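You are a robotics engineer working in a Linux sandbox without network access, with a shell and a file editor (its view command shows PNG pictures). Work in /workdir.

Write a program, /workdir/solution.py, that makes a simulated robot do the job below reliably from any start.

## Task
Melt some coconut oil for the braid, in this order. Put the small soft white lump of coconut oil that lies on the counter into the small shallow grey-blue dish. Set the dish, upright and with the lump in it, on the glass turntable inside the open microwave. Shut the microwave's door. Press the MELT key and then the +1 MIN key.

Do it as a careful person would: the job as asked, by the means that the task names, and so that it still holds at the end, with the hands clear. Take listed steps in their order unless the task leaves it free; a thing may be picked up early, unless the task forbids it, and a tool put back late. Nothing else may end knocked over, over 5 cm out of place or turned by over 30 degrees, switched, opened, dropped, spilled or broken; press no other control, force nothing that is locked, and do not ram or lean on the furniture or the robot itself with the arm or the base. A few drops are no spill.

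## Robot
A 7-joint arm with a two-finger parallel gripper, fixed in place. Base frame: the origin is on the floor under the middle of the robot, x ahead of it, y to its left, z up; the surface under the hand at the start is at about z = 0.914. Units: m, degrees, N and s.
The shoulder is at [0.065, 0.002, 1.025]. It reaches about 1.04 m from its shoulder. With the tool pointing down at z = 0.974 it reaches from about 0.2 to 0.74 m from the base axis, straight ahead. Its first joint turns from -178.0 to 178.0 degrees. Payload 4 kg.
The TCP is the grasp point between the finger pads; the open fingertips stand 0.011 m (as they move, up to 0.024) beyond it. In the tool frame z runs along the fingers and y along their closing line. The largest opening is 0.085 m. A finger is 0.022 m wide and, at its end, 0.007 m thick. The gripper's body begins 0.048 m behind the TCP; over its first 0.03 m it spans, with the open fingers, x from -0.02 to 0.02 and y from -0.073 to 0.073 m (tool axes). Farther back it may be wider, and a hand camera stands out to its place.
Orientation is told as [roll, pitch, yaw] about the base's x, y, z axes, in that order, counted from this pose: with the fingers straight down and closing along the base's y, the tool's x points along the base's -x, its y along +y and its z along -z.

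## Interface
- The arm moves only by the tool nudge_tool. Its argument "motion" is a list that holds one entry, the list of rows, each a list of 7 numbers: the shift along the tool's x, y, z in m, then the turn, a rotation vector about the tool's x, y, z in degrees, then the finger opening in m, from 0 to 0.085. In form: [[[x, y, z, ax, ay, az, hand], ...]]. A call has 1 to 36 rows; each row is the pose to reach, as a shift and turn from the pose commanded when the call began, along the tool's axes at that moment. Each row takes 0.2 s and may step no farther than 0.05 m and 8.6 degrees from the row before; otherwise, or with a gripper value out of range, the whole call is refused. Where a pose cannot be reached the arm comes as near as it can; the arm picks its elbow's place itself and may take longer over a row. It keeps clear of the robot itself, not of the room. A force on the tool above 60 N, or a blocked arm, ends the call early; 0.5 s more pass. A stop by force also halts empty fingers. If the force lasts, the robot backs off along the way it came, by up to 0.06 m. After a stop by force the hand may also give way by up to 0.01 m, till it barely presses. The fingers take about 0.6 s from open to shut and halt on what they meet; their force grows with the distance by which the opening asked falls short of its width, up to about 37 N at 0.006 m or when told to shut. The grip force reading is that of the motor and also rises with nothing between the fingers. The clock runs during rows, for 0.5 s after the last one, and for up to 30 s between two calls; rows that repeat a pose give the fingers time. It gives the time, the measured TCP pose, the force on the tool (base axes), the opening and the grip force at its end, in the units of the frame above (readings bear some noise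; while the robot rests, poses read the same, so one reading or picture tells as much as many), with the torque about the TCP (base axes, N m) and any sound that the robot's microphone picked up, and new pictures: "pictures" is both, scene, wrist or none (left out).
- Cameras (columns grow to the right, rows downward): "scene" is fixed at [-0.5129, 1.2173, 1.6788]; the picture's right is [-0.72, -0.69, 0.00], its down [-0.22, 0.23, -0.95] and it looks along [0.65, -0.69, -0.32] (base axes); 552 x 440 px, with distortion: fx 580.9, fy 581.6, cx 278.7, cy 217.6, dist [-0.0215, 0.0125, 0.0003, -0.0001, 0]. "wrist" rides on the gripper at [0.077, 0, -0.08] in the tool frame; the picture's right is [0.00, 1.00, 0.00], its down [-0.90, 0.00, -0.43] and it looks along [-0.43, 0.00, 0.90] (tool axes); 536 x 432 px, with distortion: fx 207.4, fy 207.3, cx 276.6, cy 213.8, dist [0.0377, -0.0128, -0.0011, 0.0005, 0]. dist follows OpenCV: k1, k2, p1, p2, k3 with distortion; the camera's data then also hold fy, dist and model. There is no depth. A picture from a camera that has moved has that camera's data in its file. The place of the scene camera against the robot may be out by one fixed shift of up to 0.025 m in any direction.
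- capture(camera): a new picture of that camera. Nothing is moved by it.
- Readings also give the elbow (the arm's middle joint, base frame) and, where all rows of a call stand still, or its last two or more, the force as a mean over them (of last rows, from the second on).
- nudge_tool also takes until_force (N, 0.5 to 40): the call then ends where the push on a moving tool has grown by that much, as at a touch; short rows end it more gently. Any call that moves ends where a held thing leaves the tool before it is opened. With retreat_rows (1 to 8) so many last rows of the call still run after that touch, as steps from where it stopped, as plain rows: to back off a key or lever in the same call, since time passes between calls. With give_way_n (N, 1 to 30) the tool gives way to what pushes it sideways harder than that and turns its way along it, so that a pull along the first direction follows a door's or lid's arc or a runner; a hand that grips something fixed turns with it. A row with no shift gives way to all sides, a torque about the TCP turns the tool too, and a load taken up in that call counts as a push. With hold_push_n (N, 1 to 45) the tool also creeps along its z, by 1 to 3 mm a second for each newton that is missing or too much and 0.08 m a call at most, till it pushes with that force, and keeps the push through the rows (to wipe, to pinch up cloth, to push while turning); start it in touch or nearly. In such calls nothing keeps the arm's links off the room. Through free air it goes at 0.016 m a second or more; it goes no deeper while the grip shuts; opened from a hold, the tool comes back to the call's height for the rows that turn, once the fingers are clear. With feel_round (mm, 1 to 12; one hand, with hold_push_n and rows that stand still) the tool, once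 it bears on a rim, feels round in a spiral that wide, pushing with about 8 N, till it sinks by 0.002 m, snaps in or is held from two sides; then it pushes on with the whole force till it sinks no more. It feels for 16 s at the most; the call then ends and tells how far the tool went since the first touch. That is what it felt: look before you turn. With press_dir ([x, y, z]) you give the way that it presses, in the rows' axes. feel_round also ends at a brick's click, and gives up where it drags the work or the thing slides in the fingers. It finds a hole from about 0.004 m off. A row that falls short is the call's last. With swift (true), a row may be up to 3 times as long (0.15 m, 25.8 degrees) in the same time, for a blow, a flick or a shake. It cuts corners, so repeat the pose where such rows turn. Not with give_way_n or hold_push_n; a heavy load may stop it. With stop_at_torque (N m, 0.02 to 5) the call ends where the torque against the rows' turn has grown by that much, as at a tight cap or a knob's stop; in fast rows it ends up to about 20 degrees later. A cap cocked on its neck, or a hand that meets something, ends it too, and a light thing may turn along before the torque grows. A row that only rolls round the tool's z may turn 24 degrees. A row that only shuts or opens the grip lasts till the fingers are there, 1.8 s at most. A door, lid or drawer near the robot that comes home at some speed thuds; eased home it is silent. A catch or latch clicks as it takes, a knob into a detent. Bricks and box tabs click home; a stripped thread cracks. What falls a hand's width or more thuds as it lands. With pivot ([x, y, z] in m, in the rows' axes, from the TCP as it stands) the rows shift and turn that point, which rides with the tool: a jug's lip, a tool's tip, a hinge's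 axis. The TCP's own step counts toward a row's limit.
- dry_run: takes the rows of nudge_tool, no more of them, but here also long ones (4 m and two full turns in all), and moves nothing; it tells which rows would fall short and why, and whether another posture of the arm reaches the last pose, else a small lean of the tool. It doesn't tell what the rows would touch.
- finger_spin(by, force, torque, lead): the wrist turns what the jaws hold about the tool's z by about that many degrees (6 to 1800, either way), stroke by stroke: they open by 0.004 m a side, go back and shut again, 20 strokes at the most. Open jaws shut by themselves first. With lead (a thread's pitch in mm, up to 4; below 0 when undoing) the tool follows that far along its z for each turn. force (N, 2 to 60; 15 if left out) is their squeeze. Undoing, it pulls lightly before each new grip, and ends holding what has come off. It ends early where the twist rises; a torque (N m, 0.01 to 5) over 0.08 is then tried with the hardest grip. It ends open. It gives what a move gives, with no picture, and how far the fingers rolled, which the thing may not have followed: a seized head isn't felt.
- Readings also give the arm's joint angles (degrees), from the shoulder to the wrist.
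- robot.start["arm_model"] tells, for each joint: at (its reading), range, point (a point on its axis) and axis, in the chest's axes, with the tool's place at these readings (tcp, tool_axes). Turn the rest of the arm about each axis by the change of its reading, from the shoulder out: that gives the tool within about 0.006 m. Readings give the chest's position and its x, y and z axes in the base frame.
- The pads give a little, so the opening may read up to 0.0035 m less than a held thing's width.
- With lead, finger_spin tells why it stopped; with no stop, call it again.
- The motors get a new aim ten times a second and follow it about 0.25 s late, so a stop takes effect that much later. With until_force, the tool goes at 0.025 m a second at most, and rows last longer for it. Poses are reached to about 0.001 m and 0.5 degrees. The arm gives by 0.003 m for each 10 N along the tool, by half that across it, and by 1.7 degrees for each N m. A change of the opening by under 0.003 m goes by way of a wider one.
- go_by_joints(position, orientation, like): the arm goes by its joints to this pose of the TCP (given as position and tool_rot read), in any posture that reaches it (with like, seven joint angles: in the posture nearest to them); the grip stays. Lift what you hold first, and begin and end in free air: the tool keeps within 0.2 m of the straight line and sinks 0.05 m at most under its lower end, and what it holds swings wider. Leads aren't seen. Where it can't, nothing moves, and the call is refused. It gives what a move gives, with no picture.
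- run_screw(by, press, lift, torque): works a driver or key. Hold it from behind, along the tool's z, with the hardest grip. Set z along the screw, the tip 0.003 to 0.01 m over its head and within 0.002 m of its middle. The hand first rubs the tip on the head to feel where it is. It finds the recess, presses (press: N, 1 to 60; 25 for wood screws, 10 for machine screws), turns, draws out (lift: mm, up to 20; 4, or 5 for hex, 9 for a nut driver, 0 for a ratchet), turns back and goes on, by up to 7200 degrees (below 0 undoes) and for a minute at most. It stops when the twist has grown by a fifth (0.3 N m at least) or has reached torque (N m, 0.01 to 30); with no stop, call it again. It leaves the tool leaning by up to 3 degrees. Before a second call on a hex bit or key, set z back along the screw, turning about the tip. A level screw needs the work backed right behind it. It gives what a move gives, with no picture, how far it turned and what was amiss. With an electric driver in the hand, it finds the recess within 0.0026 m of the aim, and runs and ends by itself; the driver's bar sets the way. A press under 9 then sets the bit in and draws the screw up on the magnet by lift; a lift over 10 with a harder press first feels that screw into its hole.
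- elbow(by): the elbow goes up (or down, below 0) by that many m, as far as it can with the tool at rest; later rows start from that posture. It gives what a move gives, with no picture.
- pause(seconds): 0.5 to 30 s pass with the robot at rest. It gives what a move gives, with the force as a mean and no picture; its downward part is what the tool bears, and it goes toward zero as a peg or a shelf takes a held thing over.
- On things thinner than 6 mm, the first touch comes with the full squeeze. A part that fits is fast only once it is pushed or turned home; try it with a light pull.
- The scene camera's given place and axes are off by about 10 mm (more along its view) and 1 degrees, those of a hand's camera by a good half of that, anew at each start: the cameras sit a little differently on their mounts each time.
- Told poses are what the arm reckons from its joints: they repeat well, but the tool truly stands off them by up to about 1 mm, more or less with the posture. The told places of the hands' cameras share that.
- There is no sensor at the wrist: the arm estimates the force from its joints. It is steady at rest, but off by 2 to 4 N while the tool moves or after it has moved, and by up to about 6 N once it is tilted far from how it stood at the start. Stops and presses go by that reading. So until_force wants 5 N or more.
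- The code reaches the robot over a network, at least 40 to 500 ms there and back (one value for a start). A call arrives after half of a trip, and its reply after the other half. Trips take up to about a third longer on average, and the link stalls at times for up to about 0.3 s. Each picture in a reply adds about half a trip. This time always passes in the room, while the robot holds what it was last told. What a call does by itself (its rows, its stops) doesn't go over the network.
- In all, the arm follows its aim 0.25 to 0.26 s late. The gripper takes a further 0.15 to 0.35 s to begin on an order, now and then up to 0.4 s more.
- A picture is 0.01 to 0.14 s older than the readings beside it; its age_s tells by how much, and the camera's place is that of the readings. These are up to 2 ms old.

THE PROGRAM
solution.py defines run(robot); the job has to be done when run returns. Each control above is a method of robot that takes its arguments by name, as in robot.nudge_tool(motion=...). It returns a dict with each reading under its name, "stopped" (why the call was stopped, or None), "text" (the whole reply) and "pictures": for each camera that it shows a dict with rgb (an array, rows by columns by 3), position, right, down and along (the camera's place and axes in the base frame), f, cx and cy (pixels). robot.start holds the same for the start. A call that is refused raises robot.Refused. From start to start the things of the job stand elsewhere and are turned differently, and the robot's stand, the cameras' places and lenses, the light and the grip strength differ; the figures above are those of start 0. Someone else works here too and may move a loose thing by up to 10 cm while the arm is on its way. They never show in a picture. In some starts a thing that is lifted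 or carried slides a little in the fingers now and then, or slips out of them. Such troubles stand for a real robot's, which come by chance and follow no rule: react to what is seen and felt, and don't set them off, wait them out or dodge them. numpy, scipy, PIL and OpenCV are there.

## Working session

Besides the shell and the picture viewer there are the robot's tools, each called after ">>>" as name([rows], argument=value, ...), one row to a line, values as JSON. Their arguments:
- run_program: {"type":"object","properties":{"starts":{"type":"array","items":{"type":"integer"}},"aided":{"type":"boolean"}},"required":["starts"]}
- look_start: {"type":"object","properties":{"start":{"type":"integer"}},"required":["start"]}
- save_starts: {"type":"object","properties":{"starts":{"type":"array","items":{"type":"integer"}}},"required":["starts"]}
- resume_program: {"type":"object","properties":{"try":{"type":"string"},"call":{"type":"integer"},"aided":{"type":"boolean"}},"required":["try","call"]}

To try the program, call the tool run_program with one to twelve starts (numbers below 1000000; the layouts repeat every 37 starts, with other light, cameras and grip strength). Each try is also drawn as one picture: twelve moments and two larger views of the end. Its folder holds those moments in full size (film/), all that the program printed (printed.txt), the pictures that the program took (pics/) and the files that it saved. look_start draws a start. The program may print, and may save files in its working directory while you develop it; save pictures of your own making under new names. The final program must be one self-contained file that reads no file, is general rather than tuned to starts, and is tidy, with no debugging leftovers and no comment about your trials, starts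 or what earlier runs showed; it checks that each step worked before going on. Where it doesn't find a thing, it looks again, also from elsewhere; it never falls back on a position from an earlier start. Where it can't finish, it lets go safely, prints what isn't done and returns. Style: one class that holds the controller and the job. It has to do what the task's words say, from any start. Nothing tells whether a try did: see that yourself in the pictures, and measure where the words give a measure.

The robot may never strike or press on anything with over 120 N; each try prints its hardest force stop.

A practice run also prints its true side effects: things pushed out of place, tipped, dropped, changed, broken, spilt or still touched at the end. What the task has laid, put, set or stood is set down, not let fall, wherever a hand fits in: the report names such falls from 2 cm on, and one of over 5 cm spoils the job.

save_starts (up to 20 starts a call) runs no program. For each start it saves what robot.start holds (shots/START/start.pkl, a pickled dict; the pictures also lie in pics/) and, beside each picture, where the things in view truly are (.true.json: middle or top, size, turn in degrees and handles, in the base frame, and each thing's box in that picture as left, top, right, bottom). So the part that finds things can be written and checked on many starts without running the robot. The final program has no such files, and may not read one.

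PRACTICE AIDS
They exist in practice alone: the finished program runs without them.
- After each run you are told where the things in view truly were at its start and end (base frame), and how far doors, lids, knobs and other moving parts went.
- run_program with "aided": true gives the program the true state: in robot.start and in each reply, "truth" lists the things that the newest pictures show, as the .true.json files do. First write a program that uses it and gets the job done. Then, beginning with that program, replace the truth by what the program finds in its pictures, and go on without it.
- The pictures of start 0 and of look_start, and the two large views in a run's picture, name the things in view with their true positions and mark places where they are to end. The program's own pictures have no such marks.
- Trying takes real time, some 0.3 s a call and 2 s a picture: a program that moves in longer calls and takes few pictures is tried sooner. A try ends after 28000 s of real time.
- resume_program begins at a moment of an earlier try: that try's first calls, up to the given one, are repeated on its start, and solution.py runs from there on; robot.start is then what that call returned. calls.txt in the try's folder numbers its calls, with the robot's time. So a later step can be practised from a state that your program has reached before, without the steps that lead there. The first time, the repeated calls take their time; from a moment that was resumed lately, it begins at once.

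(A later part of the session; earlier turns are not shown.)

```bash
cd /workdir && wc -l dev/core.py && sed -n 1,330p dev/core.py
```

```text
988 dev/core.py
"""Melt coconut oil: lump into the dish, dish into the microwave, door shut, MELT, +1 MIN.

Everything is found with the wrist camera. Once the microwave is found, all poses are in its
frame: the origin is on the floor under the door's hinge, x points into the cavity, y to the
left and z up. Lengths are in metres, angles in degrees and forces in newtons.
"""
from itertools import combinations, product
from types import SimpleNamespace

import cv2
import numpy as np
from scipy.ndimage import map_coordinates
from scipy.optimize import least_squares
from scipy.spatial.transform import Rotation

UP = np.array([0.0, 0.0, 1.0])
COUNTER = 0.914

# The arm and the hand.
TOOL_DOWN = np.diag([-1.0, 1.0, -1.0])
SHOULDER = np.array([0.06, 0.0, 1.025])
UPPER_ARM, FOREARM, HAND = 0.4208, 0.3143, 0.3095
OPEN = 0.085
TIP_EDGE = np.array([0.011, 0.0, 0.024])
WRIST_DOWN, WRIST_UP = 1, -1
HAND_BALLS = np.array(  # x, y, z and radius in the tool frame
    [(0, side * y, z, r) for side in (-1, 1) for y, z, r in
     ((0.01, 0.012, 0.016), (0.02, -0.02, 0.022), (0.04, -0.06, 0.024), (0.042, -0.095, 0.024))]
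    + [(0.062, y, -0.16, 0.018) for y in (-0.033, 0, 0.033)]
    + [(0, 0, z, 0.039) for z in (-0.13, -0.16, -0.19, -0.22, -0.25)]
    + [(0.08, 0, -0.111, 0.021), (-0.04, 0, -0.095, 0.02), (0, 0, -HAND, 0.06)])

# The microwave, in its own frame.
MOUTH = np.array([[0.0195, -0.012, 1.156], [0.0195, -0.345, 1.156],
                  [0.0195, -0.345, 0.949], [0.0195, -0.012, 0.949]])
CASING = np.array([  # low and high corners of its walls, panel, roof and floor
    [[0.019, -0.011, COUNTER], [0.34, 0.012, 1.185]],
    [[0.019, -0.442, COUNTER], [0.34, -0.345, 1.185]],
    [[-0.014, -0.442, COUNTER], [0.02, -0.365, 1.185]],
    [[0.019, -0.442, 1.154], [0.34, 0.012, 1.185]],
    [[0.019, -0.442, COUNTER], [0.34, 0.012, 0.946]]])
TURNTABLE = np.array([0.165, -0.178, 0.96])
DOOR_WIDTH, DOOR_OUTSIDE, DOOR_INSIDE, DOOR_BOTTOM, DOOR_TOP = 0.362, 0.01, -0.016, 0.937, 1.18
DISPLAY = np.array([-0.0125, -0.4067, 1.1205])
MELT_KEY = np.array([-0.0137, -0.4245, 1.064])
MINUTE_KEY = np.array([-0.0137, -0.4245, 1.05])

# The dish, the lump and the way they are held.
DISH_RADIUS, DISH_HEIGHT, DISH_FLOOR = 0.0423, 0.03, 0.007
PINCH_PITCH, WALL_SLOPE, PINCH_DEPTH, PINCH_OPENING = 22, 77, 0.015, 0.02
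LUMP_SIZE = np.array([0.0348, 0.0265, 0.016])
LUMP_HEIGHT, LUMP_GRIP, LUMP_LIFT = LUMP_SIZE[2], 0.009, 0.043


def turn(yaw):
    return Rotation.from_euler("z", yaw, degrees=True).as_matrix()


def level(heading):
    return turn(heading)[:, 0]


def bearing(vector):
    return np.degrees(np.arctan2(vector[1], vector[0]))


def wrap(angle, period=360):
    return (angle + period / 2) % period - period / 2


def aim(heading, pitch, roll=0):
    """Tool axes for fingers that point along heading, pitch below level, the camera on top."""
    angles = [heading, 90 + pitch, 180 + roll]
    return Rotation.from_euler("ZYZ", angles, degrees=True).as_matrix()


def finger_reach(gap):
    """How far the fingertips stand beyond the TCP at this opening."""
    return np.sqrt(0.057 ** 2 - (gap / 2 - 0.006) ** 2) - 0.033


class OilMelter:
    """The robot's controller and the job."""

    def __init__(self, robot):
        self.robot = robot
        self.reading = robot.start
        self.opening = OPEN
        self.origin, self.axes = np.zeros(3), np.eye(3)
        self.mount = np.zeros(6)
        picture, tool = robot.capture(camera="wrist")["pictures"]["wrist"], self.tool
        self.lens = tool.T @ (picture["position"] - self.position)
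        self.lens_axes = tool.T @ self.picture_axes(picture)
        self.door = None
        self.lump = self.dish = None
        self.crowded = []
        self.overhang = self.rest_height = None

    # ------------------------------------------------------------------ the arm

    @property
    def position(self):
        return self.axes.T @ (np.array(self.reading["position"]) - self.origin)

    @property
    def tool(self):
        turned = Rotation.from_euler("xyz", self.reading["tool_rot"], degrees=True)
        return self.axes.T @ turned.as_matrix() @ TOOL_DOWN

    @property
    def clicked(self):
        return "click" in str(self.reading.get("heard"))

    @property
    def shoulder(self):
        return self.axes.T @ (SHOULDER - self.origin)

    def posture(self, position, tool, wrist):
        """Joint angles for a pose with the elbow up, and the wrist's distance from the shoulder."""
        arm = self.axes @ (position - HAND * tool[:, 2] - self.shoulder)
        span = np.linalg.norm(arm)
        bend = np.arccos(np.clip(
            (span ** 2 - UPPER_ARM ** 2 - FOREARM ** 2) / (2 * UPPER_ARM * FOREARM), -1, 1))
        swing = np.arctan2(arm[1], arm[0])
        lean = np.arccos(arm[2] / span) - np.arctan2(
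            FOREARM * np.sin(bend), UPPER_ARM + FOREARM * np.cos(bend))
        forearm = Rotation.from_euler("ZY", [swing, lean + bend]).as_matrix()
        hand = forearm.T @ self.axes @ tool @ turn(180)
        twist = np.arctan2(wrist * hand[1, 2], wrist * hand[0, 2])
        spin = np.arctan2(wrist * hand[2, 1], -wrist * hand[2, 0])
        flex = wrist * np.arccos(np.clip(hand[2, 2], -1, 1))
        return np.degrees([swing, lean, 0, bend, -twist, flex, -spin]), span

    def ease(self, position, tool, wrist):
        """Room left to the nearest limit of the arm, in degrees or steps of 2 mm of reach."""
        joints, span = self.posture(position, tool, wrist)
        return min(145 - joints[3], 117 - abs(joints[5]), 170 - abs(joints[4]),
                   170 - abs(joints[6]), (0.73 - span) / 0.002)

    def clearance(self, position, tool):
        """Distance of the hand from the microwave and its door."""
        balls = position + HAND_BALLS[:, :3] @ tool.T
        door = np.array([[-DOOR_OUTSIDE, -DOOR_WIDTH, COUNTER], [-DOOR_INSIDE, 0, DOOR_TOP]])
        boxes = [(balls, box) for box in CASING] + [(balls @ turn(-self.door), door)]
        return min((np.linalg.norm(points - np.clip(points, *box), axis=1)
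                    - HAND_BALLS[:, 3]).min() for points, box in boxes)

    def send(self, poses, **options):
        """Run poses as rows and tell why the arm stopped early, if it did."""
        for first in range(0, len(poses), 36):
            here, tool = self.position, self.tool
            rows = [[*(tool.T @ (position - here)),
                     *Rotation.from_matrix(tool.T @ axes).as_rotvec(degrees=True), self.opening]
                    for position, axes in poses[first:first + 36]]
            self.reading = self.robot.nudge_tool(
                motion=[np.array(rows).tolist()], pictures="none", **options)
            if self.reading["stopped"]:
                return self.reading["stopped"]
        return None

    def glide(self, way, step=0.04, **options):
        """Go through the poses of way with a soft start and end; tell why it stopped early."""
        way = [(self.position, self.tool), *way]
        legs = [(end - start, Rotation.from_matrix(before.T @ after).as_rotvec())
                for (start, before), (end, after) in zip(way, way[1:])]
        turn_step = np.radians(min(7.0, 250 * step))
        marks = np.cumsum([0] + [max(np.linalg.norm(shift) / step,
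                                     np.linalg.norm(twist) / turn_step, 1e-6)
                                 for shift, twist in legs])
        count = np.arange(int(np.ceil(marks[-1])) + 2)
        speeds = np.minimum(1, np.minimum(count + 1, count[::-1] + 1) / 3)
        poses = []
        for mark in np.cumsum(speeds) * marks[-1] / speeds.sum():
            leg = min(np.searchsorted(marks, mark), len(legs)) - 1
            part = (mark - marks[leg]) / (marks[leg + 1] - marks[leg])
            (start, before), (shift, twist) = way[leg], legs[leg]
            poses.append((start + part * shift,
                          before @ Rotation.from_rotvec(part * twist).as_matrix()))
        return self.send(poses + [way[-1]] * 2, **options)

    def move(self, *way, step=0.04):
        """Go through free air; it is an error if the arm does not get there."""
        stopped = self.glide(way, step)
        if stopped or np.linalg.norm(self.position - way[-1][0]) > 0.015:
            raise RuntimeError(f"the arm did not reach its place ({stopped or 'out of reach'})")

    def settle(self, position, tool):
        """Take out what is left of the error of the last move."""
        for _ in range(3):
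            if np.linalg.norm(self.position - position) < 0.0008:
                break
            self.send([(position, tool)] * 3)

    def fingers(self, opening):
        self.opening = float(np.clip(opening, 0, OPEN))
        return self.send([(self.position, self.tool)] * 4)

    def by_joints(self, position, tool, wrist):
        angles = Rotation.from_matrix(self.axes @ tool @ TOOL_DOWN).as_euler("xyz", degrees=True)
        try:
            self.reading = self.robot.go_by_joints(
                position=(self.origin + self.axes @ position).tolist(),
                orientation=angles.tolist(), like=self.posture(position, tool, wrist)[0].tolist())
        except self.robot.Refused:
            return False
        return not self.reading["stopped"]

    def unfold(self):
        """From any start, come to the plain posture: elbow up, camera on top."""
        ready = np.array([0.42, 0.0, 1.32]), aim(0, 35)
        self.move((np.array([0.42, 0.0, 1.25]), self.tool))
        if self.by_joints(*ready, WRIST_DOWN):
            return
        for heading in (90, -90, 0):
            if (self.by_joints(self.position, aim(heading, 80), WRIST_DOWN)
                    and self.by_joints(*ready, WRIST_DOWN)):
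                return
        raise RuntimeError("the arm found no way into its working posture")

    def neutral(self, wrist):
        """A pose high over the counter in which the wrist is nearly straight."""
        heading = bearing(np.array([-0.45, -0.35, 0]) - self.shoulder)
        tool = aim(heading, 3 + 20 * wrist)
        return self.shoulder + 0.22 * level(heading) + 0.395 * UP + HAND * tool[:, 2], tool

    def lifted(self):
        """The present pose, raised over the things on the counter and drawn in to stay in reach."""
        position = self.position + max(0, 1.12 - self.position[2]) * UP
        while self.posture(position, self.tool, WRIST_DOWN)[1] > 0.7:
            position = position + 0.01 * level(bearing(self.shoulder - self.position))
        return position, self.tool

    def bend_wrist(self, wrist):
        """Bend the wrist down for work from above, or up for work from the front."""
        now = WRIST_DOWN if self.reading["joint angles"][5] > 0 else WRIST_UP
        if now == wrist:
            return
        self.move(self.lifted(), self.neutral(now))
        if not (self.by_joints(*self.neutral(wrist), wrist)
                or self.by_joints(*self.neutral(now), now)
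                and self.by_joints(*self.neutral(wrist), wrist)):
            raise RuntimeError("the wrist could not be bent the other way")

    def overhead(self, point, heading):
        """Tool axes for work from above at point, leaning outward as far as the reach needs."""
        sideways = level(bearing(point - self.shoulder) - 90)
        for lean in range(0, 45, 5):
            tool = Rotation.from_rotvec(lean * sideways, degrees=True).as_matrix() @ aim(heading, 90)
            if self.posture(point, tool, WRIST_DOWN)[1] < 0.7:
                break
        return tool

    def roomiest(self, poses):
        """The first of the poses that leaves the hand room, or else the one that leaves most."""
        return max(poses, key=lambda pose: min(0.03, self.clearance(*pose)))

    def let_go(self, rest_height=None):
        """Lower what the fingers hold till it stands, then open them just enough to free it."""
        if self.rest_height is not None and self.reading["finger_gap"] > 0.001:
            rest = np.array([*self.position[:2], rest_height or self.rest_height])
            self.glide([(rest, self.tool)], step=0.004, until_force=5)
        self.rest_height = None
        self.fingers(max(PINCH_OPENING, self.opening + 0.008))

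    # --------------------------------------------------------------- the camera

    @staticmethod
    def picture_axes(picture):
        columns = np.column_stack([picture[name] for name in ("right", "down", "along")])
        return Rotation.from_matrix(columns).as_matrix()

    def look(self):
        return self.view_of(self.robot.capture(camera="wrist")["pictures"]["wrist"],
                            self.reading["finger_gap"])

    def view_of(self, picture, gap):
        """A picture with its camera, and how pale and how white each pixel is."""
        rgb = cv2.GaussianBlur(np.asarray(picture["rgb"], np.float32), (0, 0), 0.7)
        view = SimpleNamespace(
            rgb=rgb, white=rgb.min(axis=2), pale=rgb.min(axis=2) / (rgb.max(axis=2) + 25),
            position=np.array(picture["position"]), axes=self.picture_axes(picture),
            matrix=np.array([[picture["f"], 0, picture["cx"]],
                             [0, picture.get("fy", picture["f"]), picture["cy"]], [0, 0, 1]]),
            dist=np.array(picture.get("dist", np.zeros(5)), float))
        view.free = self.not_hand(view, gap)
        return view

    def not_hand(self, view, gap):
        """A mask of the pixels that the gripper does not cover."""
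        half, tip = gap / 2, finger_reach(gap)
        finger = [(0.012, half, half + 0.009, tip + 0.001), (0.012, half, half + 0.018, tip - 0.012),
                  (0.012, half, half + 0.018, tip - 0.04)]
        links = [(0.019, half - 0.003, half + 0.03, tip - 0.038), (0.02, 0, 0.075, -0.075)]
        palm = [(0.022, 0, 0.035, -0.046), (0.03, 0, 0.04, -0.08)]
        lens = self.lens + self.lens_axes @ self.mount[:3]
        axes = self.lens_axes @ Rotation.from_rotvec(self.mount[3:]).as_matrix()
        hand = np.zeros(view.white.shape, np.uint8)
        for part, side in product((finger, links, palm), (-1, 1)):
            corners = np.array([(sign * x, side * y, z) for x, *ys, z in part
                                for y in ys for sign in (-1, 1)])
            seen = (corners - lens) @ axes @ view.matrix.T
            cv2.fillConvexPoly(hand, cv2.convexHull((seen[:, :2] / seen[:, 2:]).astype(np.int32)), 1)
        return 1 - cv2.dilate(hand, np.ones((5, 5), np.uint8))

    def camera(self, view):
        """The camera's place and axes, corrected for how it sits on its mount."""
        place = view.position + view.axes @ self.mount[:3] - self.origin
        axes = view.axes @ Rotation.from_rotvec(self.mount[3:]).as_matrix()
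        return self.axes.T @ place, self.axes.T @ axes

    def project(self, view, points):
        """Pixels of points; those far outside the field of view come out negative."""
        place, axes = self.camera(view)
        seen = (np.asarray(points) - place) @ axes
        x, y = np.moveaxis(seen[..., :2] / np.maximum(seen[..., 2:], 1e-4), -1, 0)
        square = x * x + y * y
        k1, k2, p1, p2, k3 = view.dist[:5]
        gain = 1 + square * (k1 + square * (k2 + square * k3))
        bent = np.stack([x * gain + 2 * p1 * x * y + p2 * (square + 2 * x * x),
                         y * gain + 2 * p2 * x * y + p1 * (square + 2 * y * y)], axis=-1)
        pixels = bent * view.matrix.diagonal()[:2] + view.matrix[:2, 2]
        return np.where((square < 3.2)[..., None], pixels, -100.0)

    def rays(self, view, pixels):
        flat = cv2.undistortPoints(np.array(pixels, float).reshape(-1, 1, 2), view.matrix, view.dist)
        return np.column_stack([flat[:, 0], np.ones(len(flat))]) @ self.camera(view)[1].T

    def at_height(self, view, pixels, height):
        place, rays = self.camera(view)[0], self.rays(view, pixels)
        return place + rays * (height - place[2]) / np.minimum(rays[:, 2:], -1e-3)
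```

```bash
cd /workdir && sed -n 330,700p dev/core.py
```

```text
        return place + rays * (height - place[2]) / np.minimum(rays[:, 2:], -1e-3)

    @staticmethod
    def read(view, layer, pixels):
        """Values of a layer at pixels, and which of them are neither hidden nor outside."""
        where = np.moveaxis(pixels[..., ::-1], -1, 0)
        return map_coordinates(layer, where, order=1), map_coordinates(view.free, where, order=0) > 0

    def sample(self, view, layer, points):
        return self.read(view, layer, self.project(view, points))

    def view_pose(self, place, target, roll=0):
        """The tool pose that puts the camera at place with target just above the fingers."""
        line = target - place
        pitch = np.degrees(np.arctan2(-line[2], np.hypot(*line[:2])))
        tool = aim(bearing(line), pitch, roll) @ Rotation.from_euler("y", 15, degrees=True).as_matrix()
        return place - tool @ self.lens, tool

    # ------------------------------------------------------ finding the microwave

    def set_frame(self, x, y, yaw):
        self.origin, self.axes = np.array([x, y, 0.0]), turn(yaw)

    def mouth_outlines(self, view):
        """Four-cornered bright patches, their corners in clockwise order."""
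        for threshold in (90, 130, 170):
            bright = cv2.morphologyEx((view.white > threshold).astype(np.uint8), cv2.MORPH_OPEN,
                                      np.ones((3, 3), np.uint8))
            for contour in cv2.findContours(bright, cv2.RETR_LIST, cv2.CHAIN_APPROX_NONE)[0]:
                hull = cv2.convexHull(contour)
                if cv2.contourArea(contour) > max(700, 0.7 * cv2.contourArea(hull)):
                    corners = cv2.approxPolyDP(hull, 0.025 * cv2.arcLength(hull, True), True)
                    if len(corners) == 4:
                        yield corners[:, 0].astype(float)

    def spot_microwave(self, view):
        """Set the frame from a bright patch of the cavity's shape with a green display beside it."""
        def misfit(pose, corners):
            self.set_frame(*pose)
            return (self.project(view, MOUTH) - corners).ravel()

        green = view.rgb[..., 1] - view.rgb[..., 0]
        around = DISPLAY + np.array(list(product([0], np.linspace(-0.04, 0.04, 21),
                                                 np.linspace(-0.025, 0.025, 13))))
        found = []
        for outline, first in product(list(self.mouth_outlines(view)), range(4)):
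            corners = np.roll(outline, first, axis=0)
            self.set_frame(0, 0, 0)
            left, right = self.at_height(view, corners[:2], MOUTH[0, 2])
            if not 0.2 < np.linalg.norm(left - right) < 0.5:
                continue
            fit = least_squares(misfit, [*left[:2], bearing(left - right) - 90], args=(corners,))
            error = np.abs(misfit(fit.x, corners)).max() / np.linalg.norm(corners[0] - corners[2])
            if error < 0.08 and (self.sample(view, green, around)[0] > 12).sum() > 5:
                found.append((error, tuple(fit.x)))
        self.set_frame(*(min(found)[1] if found else (0, 0, 0)))
        return bool(found)

    def mouth_edges(self, view, span):
        """For each side of the cavity's mouth, the pixels where dark turns to bright."""
        offsets = np.arange(-span - 3, span + 3.1, 0.25)
        edges = []
        for start, end in zip(MOUTH, np.roll(MOUTH, -1, axis=0)):
            points = start + np.linspace(0.08, 0.92, 24)[:, None] * (end - start)
            pixels = self.project(view, points)
            along = self.project(view, points + 0.01 * (end - start)) - pixels
            inward = along[:, ::-1] * [-1, 1] / (np.linalg.norm(along, axis=1)[:, None] + 1e-9)
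            lines, seen = self.read(view, view.rgb[..., 1],
                                    pixels[:, None] + offsets[:, None] * inward[:, None])
            found = []
            for pixel, normal, line, clear in zip(pixels, inward, lines, seen):
                at = 12 + np.argmax((line[8:] - line[:-8])[8:-8])
                rise = np.maximum.accumulate(line[at - 12:at + 13])
                if clear[at - 12:at + 13].all() and rise[-1] - rise[0] > 90:
                    middle = np.interp((rise[0] + rise[-1]) / 2, rise, offsets[at - 12:at + 13])
                    found.append(pixel + middle * normal)
            if len(found) > 5:
                edges.append((view, start, end, np.array(found)))
        return edges

    def fit_microwave(self, views):
        """Fit the microwave's place and the camera's mount to the cavity's edges in all views."""
        def misfit(values):
            self.set_frame(*values[:3])
            self.mount = values[3:9]
            errors = [values[3:6] / 0.005, values[6:9] / 0.01, values[9:] / 0.5]
            for view, start, end, pixels in edges:
                place, axes = self.camera(view)
                normal = np.cross(start - place, end - place)
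                normal *= view.matrix[0, 0] / np.linalg.norm((normal @ axes)[:2])
                errors.append(self.rays(view, pixels) @ normal - values[9])
            return np.concatenate(errors)

        values = np.r_[self.origin[:2], bearing(self.axes[:, 0]), self.mount, 0]
        for span, scale in ((20, 3.0), (8, 1.0), (3, 0.7)):
            edges = [edge for view in views for edge in self.mouth_edges(view, span)]
            values = least_squares(misfit, values, loss="soft_l1", f_scale=scale, x_scale="jac").x
            errors = np.abs(misfit(values)[7:])
        return len(edges) >= 3 * len(views) and np.median(errors) < 0.6

    def find_microwave(self):
        """Look round for the open microwave, then measure it and the camera from close by."""
        for heading, reach in ((0, 0.42), (-40, 0.42), (40, 0.42), (65, 0.5), (20, 0.5),
                               (-20, 0.5), (-65, 0.5)):
            self.set_frame(0, 0, 0)
            self.move(*[(reach * level(angle) + 1.32 * UP, aim(angle, 30))
                        for angle in np.linspace(bearing(self.position), heading, 5)[1:]])
            views = [self.look()]
            if not (self.spot_microwave(views[0]) and self.fit_microwave(views)):
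                continue
            for place, roll in (((-0.36, -0.4, 1.32), 0), ((-0.28, -0.19, 1.2), -55),
                                ((-0.25, -0.33, 1.26), -115)):
                self.move(self.view_pose(np.array(place), MOUTH.mean(axis=0), roll))
                views.append(self.look())
                good = self.fit_microwave(views)
            if good:
                self.door = self.door_angle(views)
                return
            self.move(self.neutral(WRIST_DOWN))
        raise RuntimeError("the open microwave was not found")

    def door_angle(self, views):
        """The opening at which the door's upper and lower edge best part dark from bright."""
        lengths = np.linspace(0.06, DOOR_WIDTH - 0.02, 40)[:, None] * [0, -1, 0]
        edges = lengths + np.array([[[-DOOR_INSIDE, 0, DOOR_BOTTOM]], [[-DOOR_OUTSIDE, 0, DOOR_TOP]]])
        outward = 0.003 * np.array([[[1, 0, -1]], [[-1, 0, 1]]])
        reds = [np.log(view.rgb[..., 0] + 15) for view in views]

        def contrast(angle):
            total = 0
            for view, red in zip(views, reds):
                outer, seen = self.sample(view, red, (edges + outward) @ turn(angle))
                inner, also = self.sample(view, red, (edges - outward) @ turn(angle))
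                total += np.clip(outer - inner, -0.8, 0.8)[seen & also].sum()
            return total

        return max(np.arange(30, 105, 0.5), key=contrast)

    # ---------------------------------------------- finding the dish and the lump

    def rim_fit(self, view, centre, fewest=18):
        """Fit a level circle to the edge of the pale patch round centre."""
        spokes = np.array([level(angle) for angle in range(0, 360, 5)])
        radii = np.arange(0.028, 0.058, 0.0005)
        white = np.sqrt(view.white + 10)
        circle = np.array([*centre[:2], DISH_RADIUS])
        for slack in (0.01, 0.005, 0.003):
            middle = np.array([*circle[:2], centre[2]])
            lines, seen = self.sample(view, white, middle + radii[:, None] * spokes[:, None])
            drops = (lines[:, :-6] - lines[:, 6:]) * (seen[:, :-6] & seen[:, 6:])
            near = np.abs(radii[3:-3] - circle[2]) < slack
            visible = seen[:, np.abs(radii - circle[2]) < 0.003].all(axis=1)
            sharp = visible & ((drops * near).max(axis=1) > 1.0)
            if sharp.sum() < fewest:
                return None
            edge = middle + (radii[3:-3][(drops * near).argmax(axis=1)][:, None] * spokes)[sharp]
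            fit = least_squares(
                lambda c: np.r_[np.linalg.norm(edge[:, :2] - c[:2], axis=1) - c[2], c[2] - DISH_RADIUS],
                circle, loss="cauchy", f_scale=0.001)
            circle = fit.x
        on_circle = (np.abs(fit.fun[:-1]) < 0.0015).sum()
        inside, seen = self.sample(view, view.pale, middle + 0.034 * spokes)
        if on_circle < max(fewest, 0.65 * visible.sum()) or np.median(inside[seen]) < 0.35:
            return None
        return SimpleNamespace(place=np.array([*circle[:2], centre[2] - DISH_HEIGHT]),
                               radius=circle[2], share=on_circle / len(spokes))

    def dishes(self, view, around, spread):
        """Pale round rims of the dish's size and height near a place, the best first."""
        steps = np.arange(-spread - 0.05, spread + 0.05, 0.002)
        grid = around + DISH_HEIGHT * UP + np.stack(np.meshgrid(steps, steps, [0]), axis=-1)[:, :, 0]
        pale, seen = self.sample(view, view.pale, grid)
        distance = 0.002 * np.hypot(*np.mgrid[-25:26, -25:26])

        def ring_mean(radius):
            ring = (np.abs(distance - radius) < 0.002).astype(np.float32)
            count = cv2.filter2D(seen.astype(np.float32), -1, ring)
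            return cv2.filter2D(pale * seen, -1, ring) / np.maximum(count, 0.3 * ring.sum())

        score = ring_mean(DISH_RADIUS - 0.004) - ring_mean(DISH_RADIUS + 0.005)
        found = []
        for _ in range(6):
            row, column = np.unravel_index(score.argmax(), score.shape)
            if score[row, column] < 0.12:
                break
            cv2.circle(score, (int(column), int(row)), 12, 0, -1)
            dish = self.rim_fit(view, grid[row, column])
            if dish and abs(dish.radius - DISH_RADIUS) < 0.003:
                found.append(dish)
        return sorted(found, key=lambda dish: abs(dish.radius - DISH_RADIUS) / 0.006 - dish.share)

    def lumps(self, view, around, spread):
        """Small, sharply outlined white blocks with bare counter round them, the best first."""
        rim = (DISH_RADIUS + 0.002) * np.array([level(angle) for angle in range(0, 360, 10)])
        dish = self.project(view, self.dish + np.r_[rim + DISH_HEIGHT * UP, rim / 2])
        if (dish != -100).all():
            cv2.fillConvexPoly(view.free, cv2.convexHull(dish.astype(np.int32)), 0)
        found = []
        for threshold in (0.22, 0.35, 0.5):
            mask = (view.pale > threshold).astype(np.uint8) * view.free
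            for contour in cv2.findContours(mask, cv2.RETR_LIST, cv2.CHAIN_APPROX_NONE)[0]:
                if not 12 < len(contour) < 500:
                    continue
                outline = self.at_height(view, contour, COUNTER + 0.6 * LUMP_HEIGHT)
                flat = (outline[:, :2] - around[:2]).astype(np.float32)
                middle, sides, angle = cv2.minAreaRect(flat)
                if (np.hypot(*middle) > spread or not 0.012 < min(sides) < 0.04
                        or not 0.018 < max(sides) < 0.052
                        or cv2.contourArea(flat) < 0.68 * sides[0] * sides[1]):
                    continue
                centre = np.array([*(around[:2] + middle), outline[0, 2]])
                outward = (outline - centre) / np.linalg.norm(outline - centre, axis=1)[:, None]
                inner = np.median(self.sample(view, view.pale, outline - 0.005 * outward)[0])
                outer, seen = self.sample(view, view.pale, outline + 0.005 * outward)
                if seen.mean() < 0.6:
                    continue
                contrast = inner - np.percentile(outer[seen], 80)
                if contrast > 0.22:
                    blur = abs(threshold - (inner + np.median(outer[seen])) / 2)
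                    found.append(SimpleNamespace(
                        place=np.array([*centre[:2], COUNTER]), width=min(sides), length=max(sides),
                        heading=angle + 90 * (sides[1] > sides[0]), score=contrast - blur))
        return sorted(found, key=lambda lump: -lump.score)

    def lump_in_dish(self, view):
        """Where, from the dish's middle, three sides of a bright block show in it; or None."""
        steps = np.arange(-0.045, 0.0451, 0.001)
        grid = np.stack(np.meshgrid(steps, steps, [0], indexing="ij"), axis=-1)[:, :, 0]
        radius, shade = np.linalg.norm(grid, axis=-1), np.log(view.white + 20)
        best, place = 0.05, None
        for angle in range(0, 180, 10):
            offsets = grid @ turn(angle).T
            patch = self.sample(view, shade, self.dish + (DISH_FLOOR + LUMP_HEIGHT) * UP + offsets)[0]
            rises = [cv2.blur((slope - cv2.blur(slope, (9, 9))) * (radius < 0.037), along)
                     for slope, along in zip(np.gradient(patch), ((13, 1), (1, 13)))]
            for halves in combinations(np.rint(LUMP_SIZE / 0.002).astype(int), 2):
                sides = [np.roll(cv2.dilate(sign * rises[axis], np.ones((4, 4))),
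                                 sign * halves[axis], axis) for axis in (0, 1) for sign in (1, -1)]
                score = np.sort(sides, axis=0)[1] * (radius < 0.026)
                if score.max() > best:
                    best, place = score.max(), offsets.reshape(-1, 3)[score.argmax()]
        return place

    def close_pose(self, place):
        """A pose that puts the camera straight above a place on the counter."""
        outward, lens = bearing(place - self.shoulder), place + 0.2 * UP
        tools = [self.overhead(lens - 0.08 * UP - self.lens[0] * level(outward + swing),
                               outward + swing) for swing in (0, -25, 25, -50, 50)]
        return self.roomiest([(lens - tool @ self.lens, tool) for tool in tools])

    def search(self, finder, hint):
        """Look for a thing at hint, then all over the counter; return it as seen from close by."""
        def confirm(place):
            for _ in range(3):
                pose = self.close_pose(place)
                if ((turn(self.door) @ place)[0] < 0 or place[0] > 0 or self.clearance(*pose) < 0.008
                        or self.posture(*pose, WRIST_DOWN)[1] > 0.73):
                    return None
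                self.move(pose)
                view = self.look()
                found = finder(view, place, 0.13)
                if not found:
                    return None
                moved, place = np.linalg.norm(found[0].place - place), found[0].place
                if moved < 0.025:
                    found[0].view = view
                    return found[0]
            return None

        self.bend_wrist(WRIST_DOWN)
        self.opening = OPEN
        thing = None if hint is None else confirm(hint)
        for x, y, ahead in ((-0.4, -0.47, 0.14), (-0.58, -0.45, 0.14), (-0.25, -0.45, 0.14),
                            (-0.35, -0.52, 0.02), (-0.5, -0.38, 0.2)):
            target = np.array([x, y + ahead, COUNTER])
            pose = self.view_pose(np.array([x, y, 1.32]), target)
            if thing or self.ease(*pose, WRIST_DOWN) < 0:
                continue
            self.move(self.lifted(), pose)
            tried = []
            for candidate in finder(self.look(), target, 0.42):
                if not thing and all(np.linalg.norm(candidate.place - old) > 0.03 for old in tried):
                    tried.append(candidate.place)
                    thing = confirm(candidate.place)
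        return thing

    # ---------------------------------------------------------------- the lump

    def pale_at_pads(self, view):
        """For the left and the right pad, which share of the space before it is white."""
        gap = self.reading["finger_gap"]
        points = np.array([[(x, side * (gap / 2 - y), finger_reach(gap) - 0.004)
                            for x, y in product((-0.013, -0.011, -0.009), (0.004, 0.006, 0.008))]
                           for side in (-1, 1)])
        return (self.sample(view, view.pale, self.position + points @ self.tool.T)[0] > 0.3).mean(axis=1)

    def lump_poses(self, place, headings):
        """Poses in which the fingers hold the top of the lump while its foot is at place."""
        tools = [self.overhead(place + 0.06 * UP, heading) for heading in headings]
        return [(place + self.overhang * UP - finger_reach(self.opening) * tool[:, 2], tool)
                for tool in tools]

    def pick_lump(self, lump):
        """Take the lump by its top with a light squeeze and lift it higher than the dish's rim."""
        def room(grip):
            finger = (grip[1] / 2 + 0.015) * level(grip[0] + 90)
            return min(0.014, *(np.linalg.norm(lump.place + side * finger - self.dish) - DISH_RADIUS
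                                for side in (-1, 1)))

        heading, width = max((lump.heading, lump.width), (lump.heading + 90, lump.length), key=room)
        outward = bearing(lump.place - self.shoulder)
        ahead = outward + wrap(heading - outward, 180)
        self.overhang = max(LUMP_HEIGHT, LUMP_SIZE.prod() / (lump.width * lump.length)) - LUMP_GRIP
        self.opening = width
        grasp, tool = self.roomiest(
            self.lump_poses(lump.place, [ahead, outward + wrap(ahead + 180 - outward)]))
        self.opening = width + 0.02
        self.move((grasp + 0.035 * UP, tool))
        if not self.lumps(self.look(), lump.place, 0.006):
            return False
        if self.glide([(grasp, tool)], step=0.008, until_force=6):
            return False
        self.settle(grasp, tool)
        for squeeze in (0.0022, 0.004, 0.0058):
            self.fingers(width - squeeze)
            if self.reading["grip_force"] > 0.6:
                self.rest_height = grasp[2]
                slipped = self.glide([(grasp + LUMP_LIFT * UP, tool)], step=0.012)
                return not slipped and self.pale_at_pads(self.look()).min() > 0.5
            self.fingers(width + 0.008)
        return False

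    def dish_below(self):
        """Carry the lump low to above the dish, wherever that is now; return the pose to lay it."""
        for _ in range(4):
            position, tool = self.roomiest(self.lump_poses(self.dish, (100, 75, 125, 50, 25)))
            if self.glide([(position + LUMP_LIFT * UP, tool)], step=0.025):
                return None
            found = self.dishes(self.look(), self.dish, 0.12)
            if found and np.linalg.norm(found[0].place - self.dish) < 0.005 and found[0].share > 0.3:
                return position + found[0].place - self.dish, tool
            outward = bearing(self.dish - self.shoulder)
            for side in (0, 0.08, -0.08):
                if not found:
                    spot = self.dish - 0.13 * level(outward) + side * level(outward + 90)
                    if self.glide([(spot + 0.07 * UP, aim(outward, 50))], step=0.025):
                        return None
                    found = self.dishes(self.look(), self.dish, 0.2)
            if not found:
                break
            self.dish = found[0].place
        position, tool = self.roomiest(self.lump_poses(self.lump, (100, 55, 145)))
        self.glide([(position + LUMP_LIFT * UP, tool)], step=0.025)
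        return None

    def lay_lump(self):
        """Lay the lump on the dish's floor, a little away from the wall that will be pinched."""
        for _ in range(3):
            pose = self.dish_below()
            if pose is None:
                return False
            spot, tool = pose[0] + [0, 0.005, DISH_FLOOR + 0.001], pose[1]
            above = spot + (LUMP_LIFT - DISH_FLOOR) * UP
            stopped = self.glide([(above, tool), (spot, tool)], step=0.008, until_force=6)
            if not stopped or self.position[2] < spot[2] + 0.012:
                self.release_lump()
                return True
            self.glide([(above, tool)], step=0.012)
        return False

    def release_lump(self):
```

```bash
cd /workdir && sed -n 700,1100p dev/core.py
```

```text
    def release_lump(self):
        """Leave the lump in the dish; if it clings to a pad, wipe it off on the rim."""
        self.rest_height = None
        self.fingers(self.opening + 0.008)
        self.opening += 0.007
        start, tool = self.position, self.tool
        back = -0.025 * level(bearing(tool[:, 0]))
        self.move((start + 0.004 * UP, tool))
        for _ in range(3):
            self.move((start + 0.028 * UP, tool), (start + 0.042 * UP + back, tool), step=0.012)
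            view = self.look()
            pale = self.pale_at_pads(view)
            if pale.max() < 0.7 or self.lump_in_dish(view) is not None:
                return
            sideways = tool[:, 1] * (1 if pale[1] > pale[0] else -1)
            pad = sideways * self.opening / 2 + finger_reach(self.opening) * tool[:, 2]
            rim = self.dish + (DISH_HEIGHT + 0.002 + 0.011 * abs(tool[2, 0])) * UP
            self.move(*[(rim + part * level(bearing(sideways)) - pad, tool)
                        for part in (self.opening / 2, DISH_RADIUS)], step=0.005)

    def fill_dish(self):
        """Bring the lump into the dish; return once it is seen there."""
        for _ in range(9):
            dish = self.search(self.dishes, self.dish)
            if dish is None:
                raise RuntimeError("the dish was not found upright on the counter")
            self.dish = dish.place
            inside = self.lump_in_dish(dish.view)
            if inside is not None:
                self.crowded = [bearing(inside)] if np.linalg.norm(inside) > 0.012 else []
                return
            lump = self.search(self.lumps, self.lump)
            if lump is None:
                raise RuntimeError("the lump was not found")
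            self.lump = lump.place
            if not (self.pick_lump(lump) and self.lay_lump()):
                self.lump = np.array([*self.position[:2], COUNTER])
                self.let_go()
                self.move((self.position + 0.05 * UP, self.tool), step=0.015)
        raise RuntimeError("the lump could not be brought into the dish")

    # ---------------------------------------------------------------- the dish

    @staticmethod
    def pinch(foot, heading):
        """The pose in which the pads lie along the right-hand wall of a dish standing at foot."""
        slope, pitch = np.radians([WALL_SLOPE, PINCH_PITCH])
        along, down = np.array([1.0, 0, 0]), np.array([0, np.cos(slope), -np.sin(slope)])
        dip = np.arcsin(np.sin(pitch) / np.sin(slope))
        z = np.cos(dip) * along + np.sin(dip) * down
        x = np.sin(dip) * along - np.cos(dip) * down
        corner = ([0, 0.002 - DISH_RADIUS, DISH_HEIGHT] + PINCH_DEPTH * down
                  + PINCH_DEPTH / np.tan(2 * dip) * along)
        swing = turn(heading - bearing(z))
        return (foot + swing @ (corner - TIP_EDGE[2] * z + TIP_EDGE[0] * x),
                swing @ np.column_stack([x, np.cross(z, x), z]))

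    def plan_setting(self):
        """The place on the turntable, and the heading, that leave the arm and hand most room."""
        def merit(plan):
            foot, heading = plan
            pose = self.pinch(foot + 0.012 * UP, heading)
            return (2 * min(self.ease(*pose, WRIST_UP), 6) + min(self.clearance(*pose), 0.012) / 0.0005
                    - np.linalg.norm(foot - TURNTABLE) / 0.005 - abs(heading - 10) / 20)

        return max(((TURNTABLE + [x, y, 0], heading) for x, y, heading in product(
            np.arange(-0.06, 0.001, 0.01), (-0.015, -0.01, -0.005, 0), range(10, 31, 3))), key=merit)

    def plan_pinch(self, porch, last):
        """The heading from which the dish is best taken and carried to the porch."""
        def merit(heading):
            poses = [self.pinch(self.dish + part * (porch - self.dish), heading + part * (last - heading))
                     for part in (0, 0.25, 0.5, 0.75)]
            poses.append(self.hover(*poses[0]))
            ease = min(self.ease(*pose, WRIST_UP) for pose in poses)
            return (min(22, ease) + 2 * min(12, ease)
                    + min(0.03, *(self.clearance(*pose) for pose in poses)) / 0.001
                    - sum(max(0, 50 - abs(wrap(heading - 90 - side))) for side in self.crowded) / 3
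                    - abs(heading - 25) / 8)

        return max(np.arange(-45, min(65, bearing(self.dish - self.shoulder)), 5), key=merit)

    @staticmethod
    def hover(position, tool, distance=0.045):
        return position + distance * (0.9 * UP - 0.4 * tool[:, 2]), tool

    def pinch_wall(self, grasp, tool):
        """Come down astride the dish's wall and shut the fingers; tell whether they hold it."""
        if not self.glide([(grasp, tool)], step=0.006, until_force=8):
            self.settle(grasp, tool)
            self.fingers(0)
            if 0.004 < self.reading["finger_gap"] < 0.011:
                self.rest_height = grasp[2]
                return True
            self.fingers(PINCH_OPENING)
        self.move(self.hover(grasp, tool, 0.028), step=0.012)
        return False

    def take_dish(self, porch, last):
        """Pinch the dish's wall where it stands now; return the heading, or None."""
        self.opening = PINCH_OPENING
        self.bend_wrist(WRIST_UP)
        for _ in range(4):
            heading = self.plan_pinch(porch, last)
            grasp, tool = self.pinch(self.dish, heading)
            self.move((grasp + 0.05 * UP - 0.06 * level(heading), tool))
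            found = self.dishes(self.look(), self.dish, 0.15)
            if not found:
                return None
            moved, self.dish = np.linalg.norm(found[0].place - self.dish), found[0].place
            if moved > 0.01:
                continue
            grasp, tool = self.pinch(self.dish, heading)
            self.move(self.hover(grasp, tool, 0.028), step=0.02)
            still = self.rim_fit(self.look(), self.dish + DISH_HEIGHT * UP, fewest=10)
            if still is None or np.linalg.norm(still.place - self.dish) > 0.007:
                continue
            if self.pinch_wall(grasp, tool):
                return heading
            self.crowded.append(heading - 90)
        return None

    def carry(self, *way):
        """Carry the dish through places of its foot; tell whether it kept its seat in the fingers."""
        gap = self.reading["finger_gap"]
        stopped = self.glide([self.pinch(foot, heading) for foot, heading in way], step=0.02)
        return not stopped and abs(self.reading["finger_gap"] - gap) < 0.0012

    def dish_inside(self):
        """Back out of the cavity; return where the dish stands upright in it, or None."""
        tool = self.tool
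        raised = self.position + 0.021 * UP - 0.02 * tool[:, 2] * [1, 1, 0]
        self.move((raised, tool), (raised - [0.05, 0, 0], tool), step=0.012)
        self.move((np.array([min(-0.05, self.position[0]), *raised[1:]]), tool), step=0.02)
        lens = np.array([-0.13, -0.21, 1.11])
        self.move(self.view_pose(lens, TURNTABLE - [0.05, 0, 0]))
        view = self.look()
        feet = np.array(list(product(np.arange(0.03, 0.27, 0.002), np.arange(-0.3, -0.05, 0.002),
                                     [TURNTABLE[2]])))
        front = np.array([level(bearing(lens - TURNTABLE) + angle) for angle in range(-70, 71, 10)])
        red = np.log(view.rgb[..., 0] + 20)
        inside, wall, below = (self.sample(view, red, feet[:, None] + radius * front + height * UP)[0]
                               for radius, height in ((0.036, 0.03), (0.039, 0.022), (0.04, 0)))
        darker = np.clip(np.minimum(inside, below) - wall, -1, 1).mean(axis=1)
        return feet[darker.argmax()] if darker.max() > 0.25 else None

    def load_dish(self):
        """Take the dish to the turntable; tell whether it is then seen standing on it."""
        goal, last = self.plan_setting()
        porch = np.array([-0.07, goal[1], COUNTER])
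        heading = self.take_dish(porch, last)
        if heading is None:
            return False
        low, high = 0.015 * UP, goal + 0.012 * UP
        clear = np.array([min(self.dish[0], porch[0]), *self.dish[1:]])
        if not (self.carry((self.dish + low, heading))
                and self.carry((clear + low, heading), (porch + low, last))):
            self.dish = (self.position - self.pinch(np.zeros(3), bearing(self.tool[:, 2]))[0]) \
                * [1, 1, 0] + COUNTER * UP
            self.let_go()
            self.move(self.hover(self.position, self.tool), step=0.01)
            return False
        self.dish = porch
        self.carry(*[(np.array([x, goal[1], high[2] - drop]), last)
                     for x, drop in ((-0.055, 0.025), (-0.02, 0.009), (0.01, 0), (goal[0], 0))])
        for _ in range(3):
            self.let_go(self.pinch(goal - 0.002 * UP, last)[0][2])
            foot = self.dish_inside()
            if foot is None or np.linalg.norm(foot - TURNTABLE) < 0.068:
                return foot is not None
            grasp, tool = self.pinch(foot, last)
            above = self.hover(grasp, tool, 0.028)[0]
            self.move((np.array([-0.05, *above[1:]]), tool), (above, tool), step=0.02)
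            if self.pinch_wall(grasp, tool):
                self.carry((foot + 0.012 * UP, last), (high, last))
        raise RuntimeError("the dish is in the microwave but not well on the turntable")

    # ------------------------------------------------------ the door and the keys

    @staticmethod
    def door_pose(angle, heading, pitch, gap=0.0):
        """The pose in which the shut fingers touch the outside of the door near its free edge."""
        outward, along = -turn(-angle)[:, 0], -turn(-angle)[:, 1]
        corner = DOOR_WIDTH * along + (DOOR_OUTSIDE + gap) * outward + 1.12 * UP
        slant = heading + angle - 90
        if slant > 0:
            tip = corner + 0.022 * level(heading)
        else:
            tip = corner - (0.022 + 0.02 * min(1, -slant / 60)) * along
        tool = aim(heading, pitch)
        return tip - tool @ (TIP_EDGE + [0, 0.007, 0]), tool

    def lamp_lit(self):
        """Whether the cavity's warm light shows through the door's window."""
        view = self.look()
        window = list(product([-DOOR_OUTSIDE], np.linspace(-0.24, -0.1, 15), np.linspace(1.02, 1.1, 9)))
        return np.median(self.sample(view, view.rgb[..., 0] - view.rgb[..., 2], window)[0]) > 30

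    def shut_door(self):
        """Hook the door's free edge, swing it round and ease it into its latch."""
        def sweep(plan, angles, gap=0.0):
            first, last, pitch = plan
            return [self.door_pose(angle, last + (first - last) * angle / self.door, pitch, gap)
                    for angle in angles]

        def merit(plan):
            poses = sweep(plan, np.linspace(self.door, 0, 9))
            return (min(20, *(self.ease(*pose, WRIST_UP) for pose in poses))
                    - abs(plan[0] + self.door - 115) / 4 - abs(plan[1] - 15) / 5 - abs(plan[2] - 15) / 5)

        plan = max(product(np.arange(100, 135, 5) - self.door, (-5, 5, 15, 25), (5, 15, 25)), key=merit)
        hook, tool = sweep(plan, [self.door], 0.024)[0]
        behind = hook - 0.06 * tool[:, 2]
        self.opening = 0.0
        self.move((behind + 0.13 * turn(-self.door)[:, 0] + 0.02 * UP, tool), (behind, tool))
        self.move((hook, tool), step=0.015)
        self.move(*sweep(plan, np.linspace(self.door, 8, 37)), step=0.018)
        for force in (15, 25, 35):
            self.glide(sweep(plan, [5, 2.5, 0]) + sweep(plan, [0], -0.0004 * force - 0.004),
                       step=0.003, until_force=force)
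            clicked = self.clicked
            self.move(*sweep(plan, [0], 0.07), step=0.02)
            if clicked or not self.lamp_lit():
                return
        raise RuntimeError("the door did not latch")

    def read_display(self):
        """Face the panel and return a mask of the display's lit digits."""
        self.move((DISPLAY + [-0.07, -0.005, -0.065], aim(0, 10)))
        view = self.look()
        points = DISPLAY + np.stack(np.meshgrid(
            [0], np.arange(-0.032, 0.032, 0.00025), np.arange(-0.017, 0.017, 0.00025)), axis=-1)[:, 0]
        red, green = (self.sample(view, view.rgb[..., colour], points)[0] for colour in (0, 1))
        lit = (green > (np.percentile(green, 97) + np.median(green)) / 2) & (green > red)
        if lit.mean() < 0.03:
            raise RuntimeError("the display was not found")
        return lit

    def press(self, key):
        """Press a key once, with the fingertips' upper edge, till it clicks or the display answers."""
        before, tool = self.read_display(), aim(0, 30)
        touch = key - tool @ TIP_EDGE
        ready = touch - [0.01, 0, 0]
        for force in (7, 10, 13):
            self.move((ready - [0.01, 0, 0], tool), (ready, tool), step=0.02)
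            self.settle(ready, tool)
            self.glide([(touch + [0.008, 0, 0], tool)], step=0.002, until_force=force)
            clicked = self.clicked
            self.move((ready - [0.01, 0, 0], tool), step=0.015)
            changed = (before != self.read_display()).astype(np.uint8)
            if clicked or cv2.erode(changed, np.ones((5, 5), np.uint8)).sum() > 30:
                return
        raise RuntimeError("the key did not answer")

    # ----------------------------------------------------------------- the job

    def prepare(self):
        self.unfold()
        self.find_microwave()
        self.fill_dish()

    def set_dish_in(self):
        """Load the dish; after a slip or a miss, see to the lump again and start afresh."""
        for _ in range(7):
            if self.load_dish():
                return
            self.fill_dish()
        raise RuntimeError("the dish could not be brought into the microwave")

    def run(self):
        """Do the steps in their order; where one fails, let go and tell what is left."""
        steps = [("put the lump into the dish", self.prepare),
                 ("set the dish with the lump on the turntable", self.set_dish_in),
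                 ("shut the door", self.shut_door),
                 ("press MELT", lambda: self.press(MELT_KEY)),
                 ("press +1 MIN", lambda: self.press(MINUTE_KEY))]
        try:
            while steps:
                steps[0][1]()
                steps.pop(0)
        except (RuntimeError, self.robot.Refused) as trouble:
            print(f"Stopped: {trouble}. Not done: {'; '.join(name for name, _ in steps)}.")
            if self.rest_height is not None:
                self.let_go()
        self.glide([(self.position + 0.025 * UP - 0.07 * self.tool[:, 2], self.tool)], step=0.02)


def run(robot):
    OilMelter(robot).run()
```

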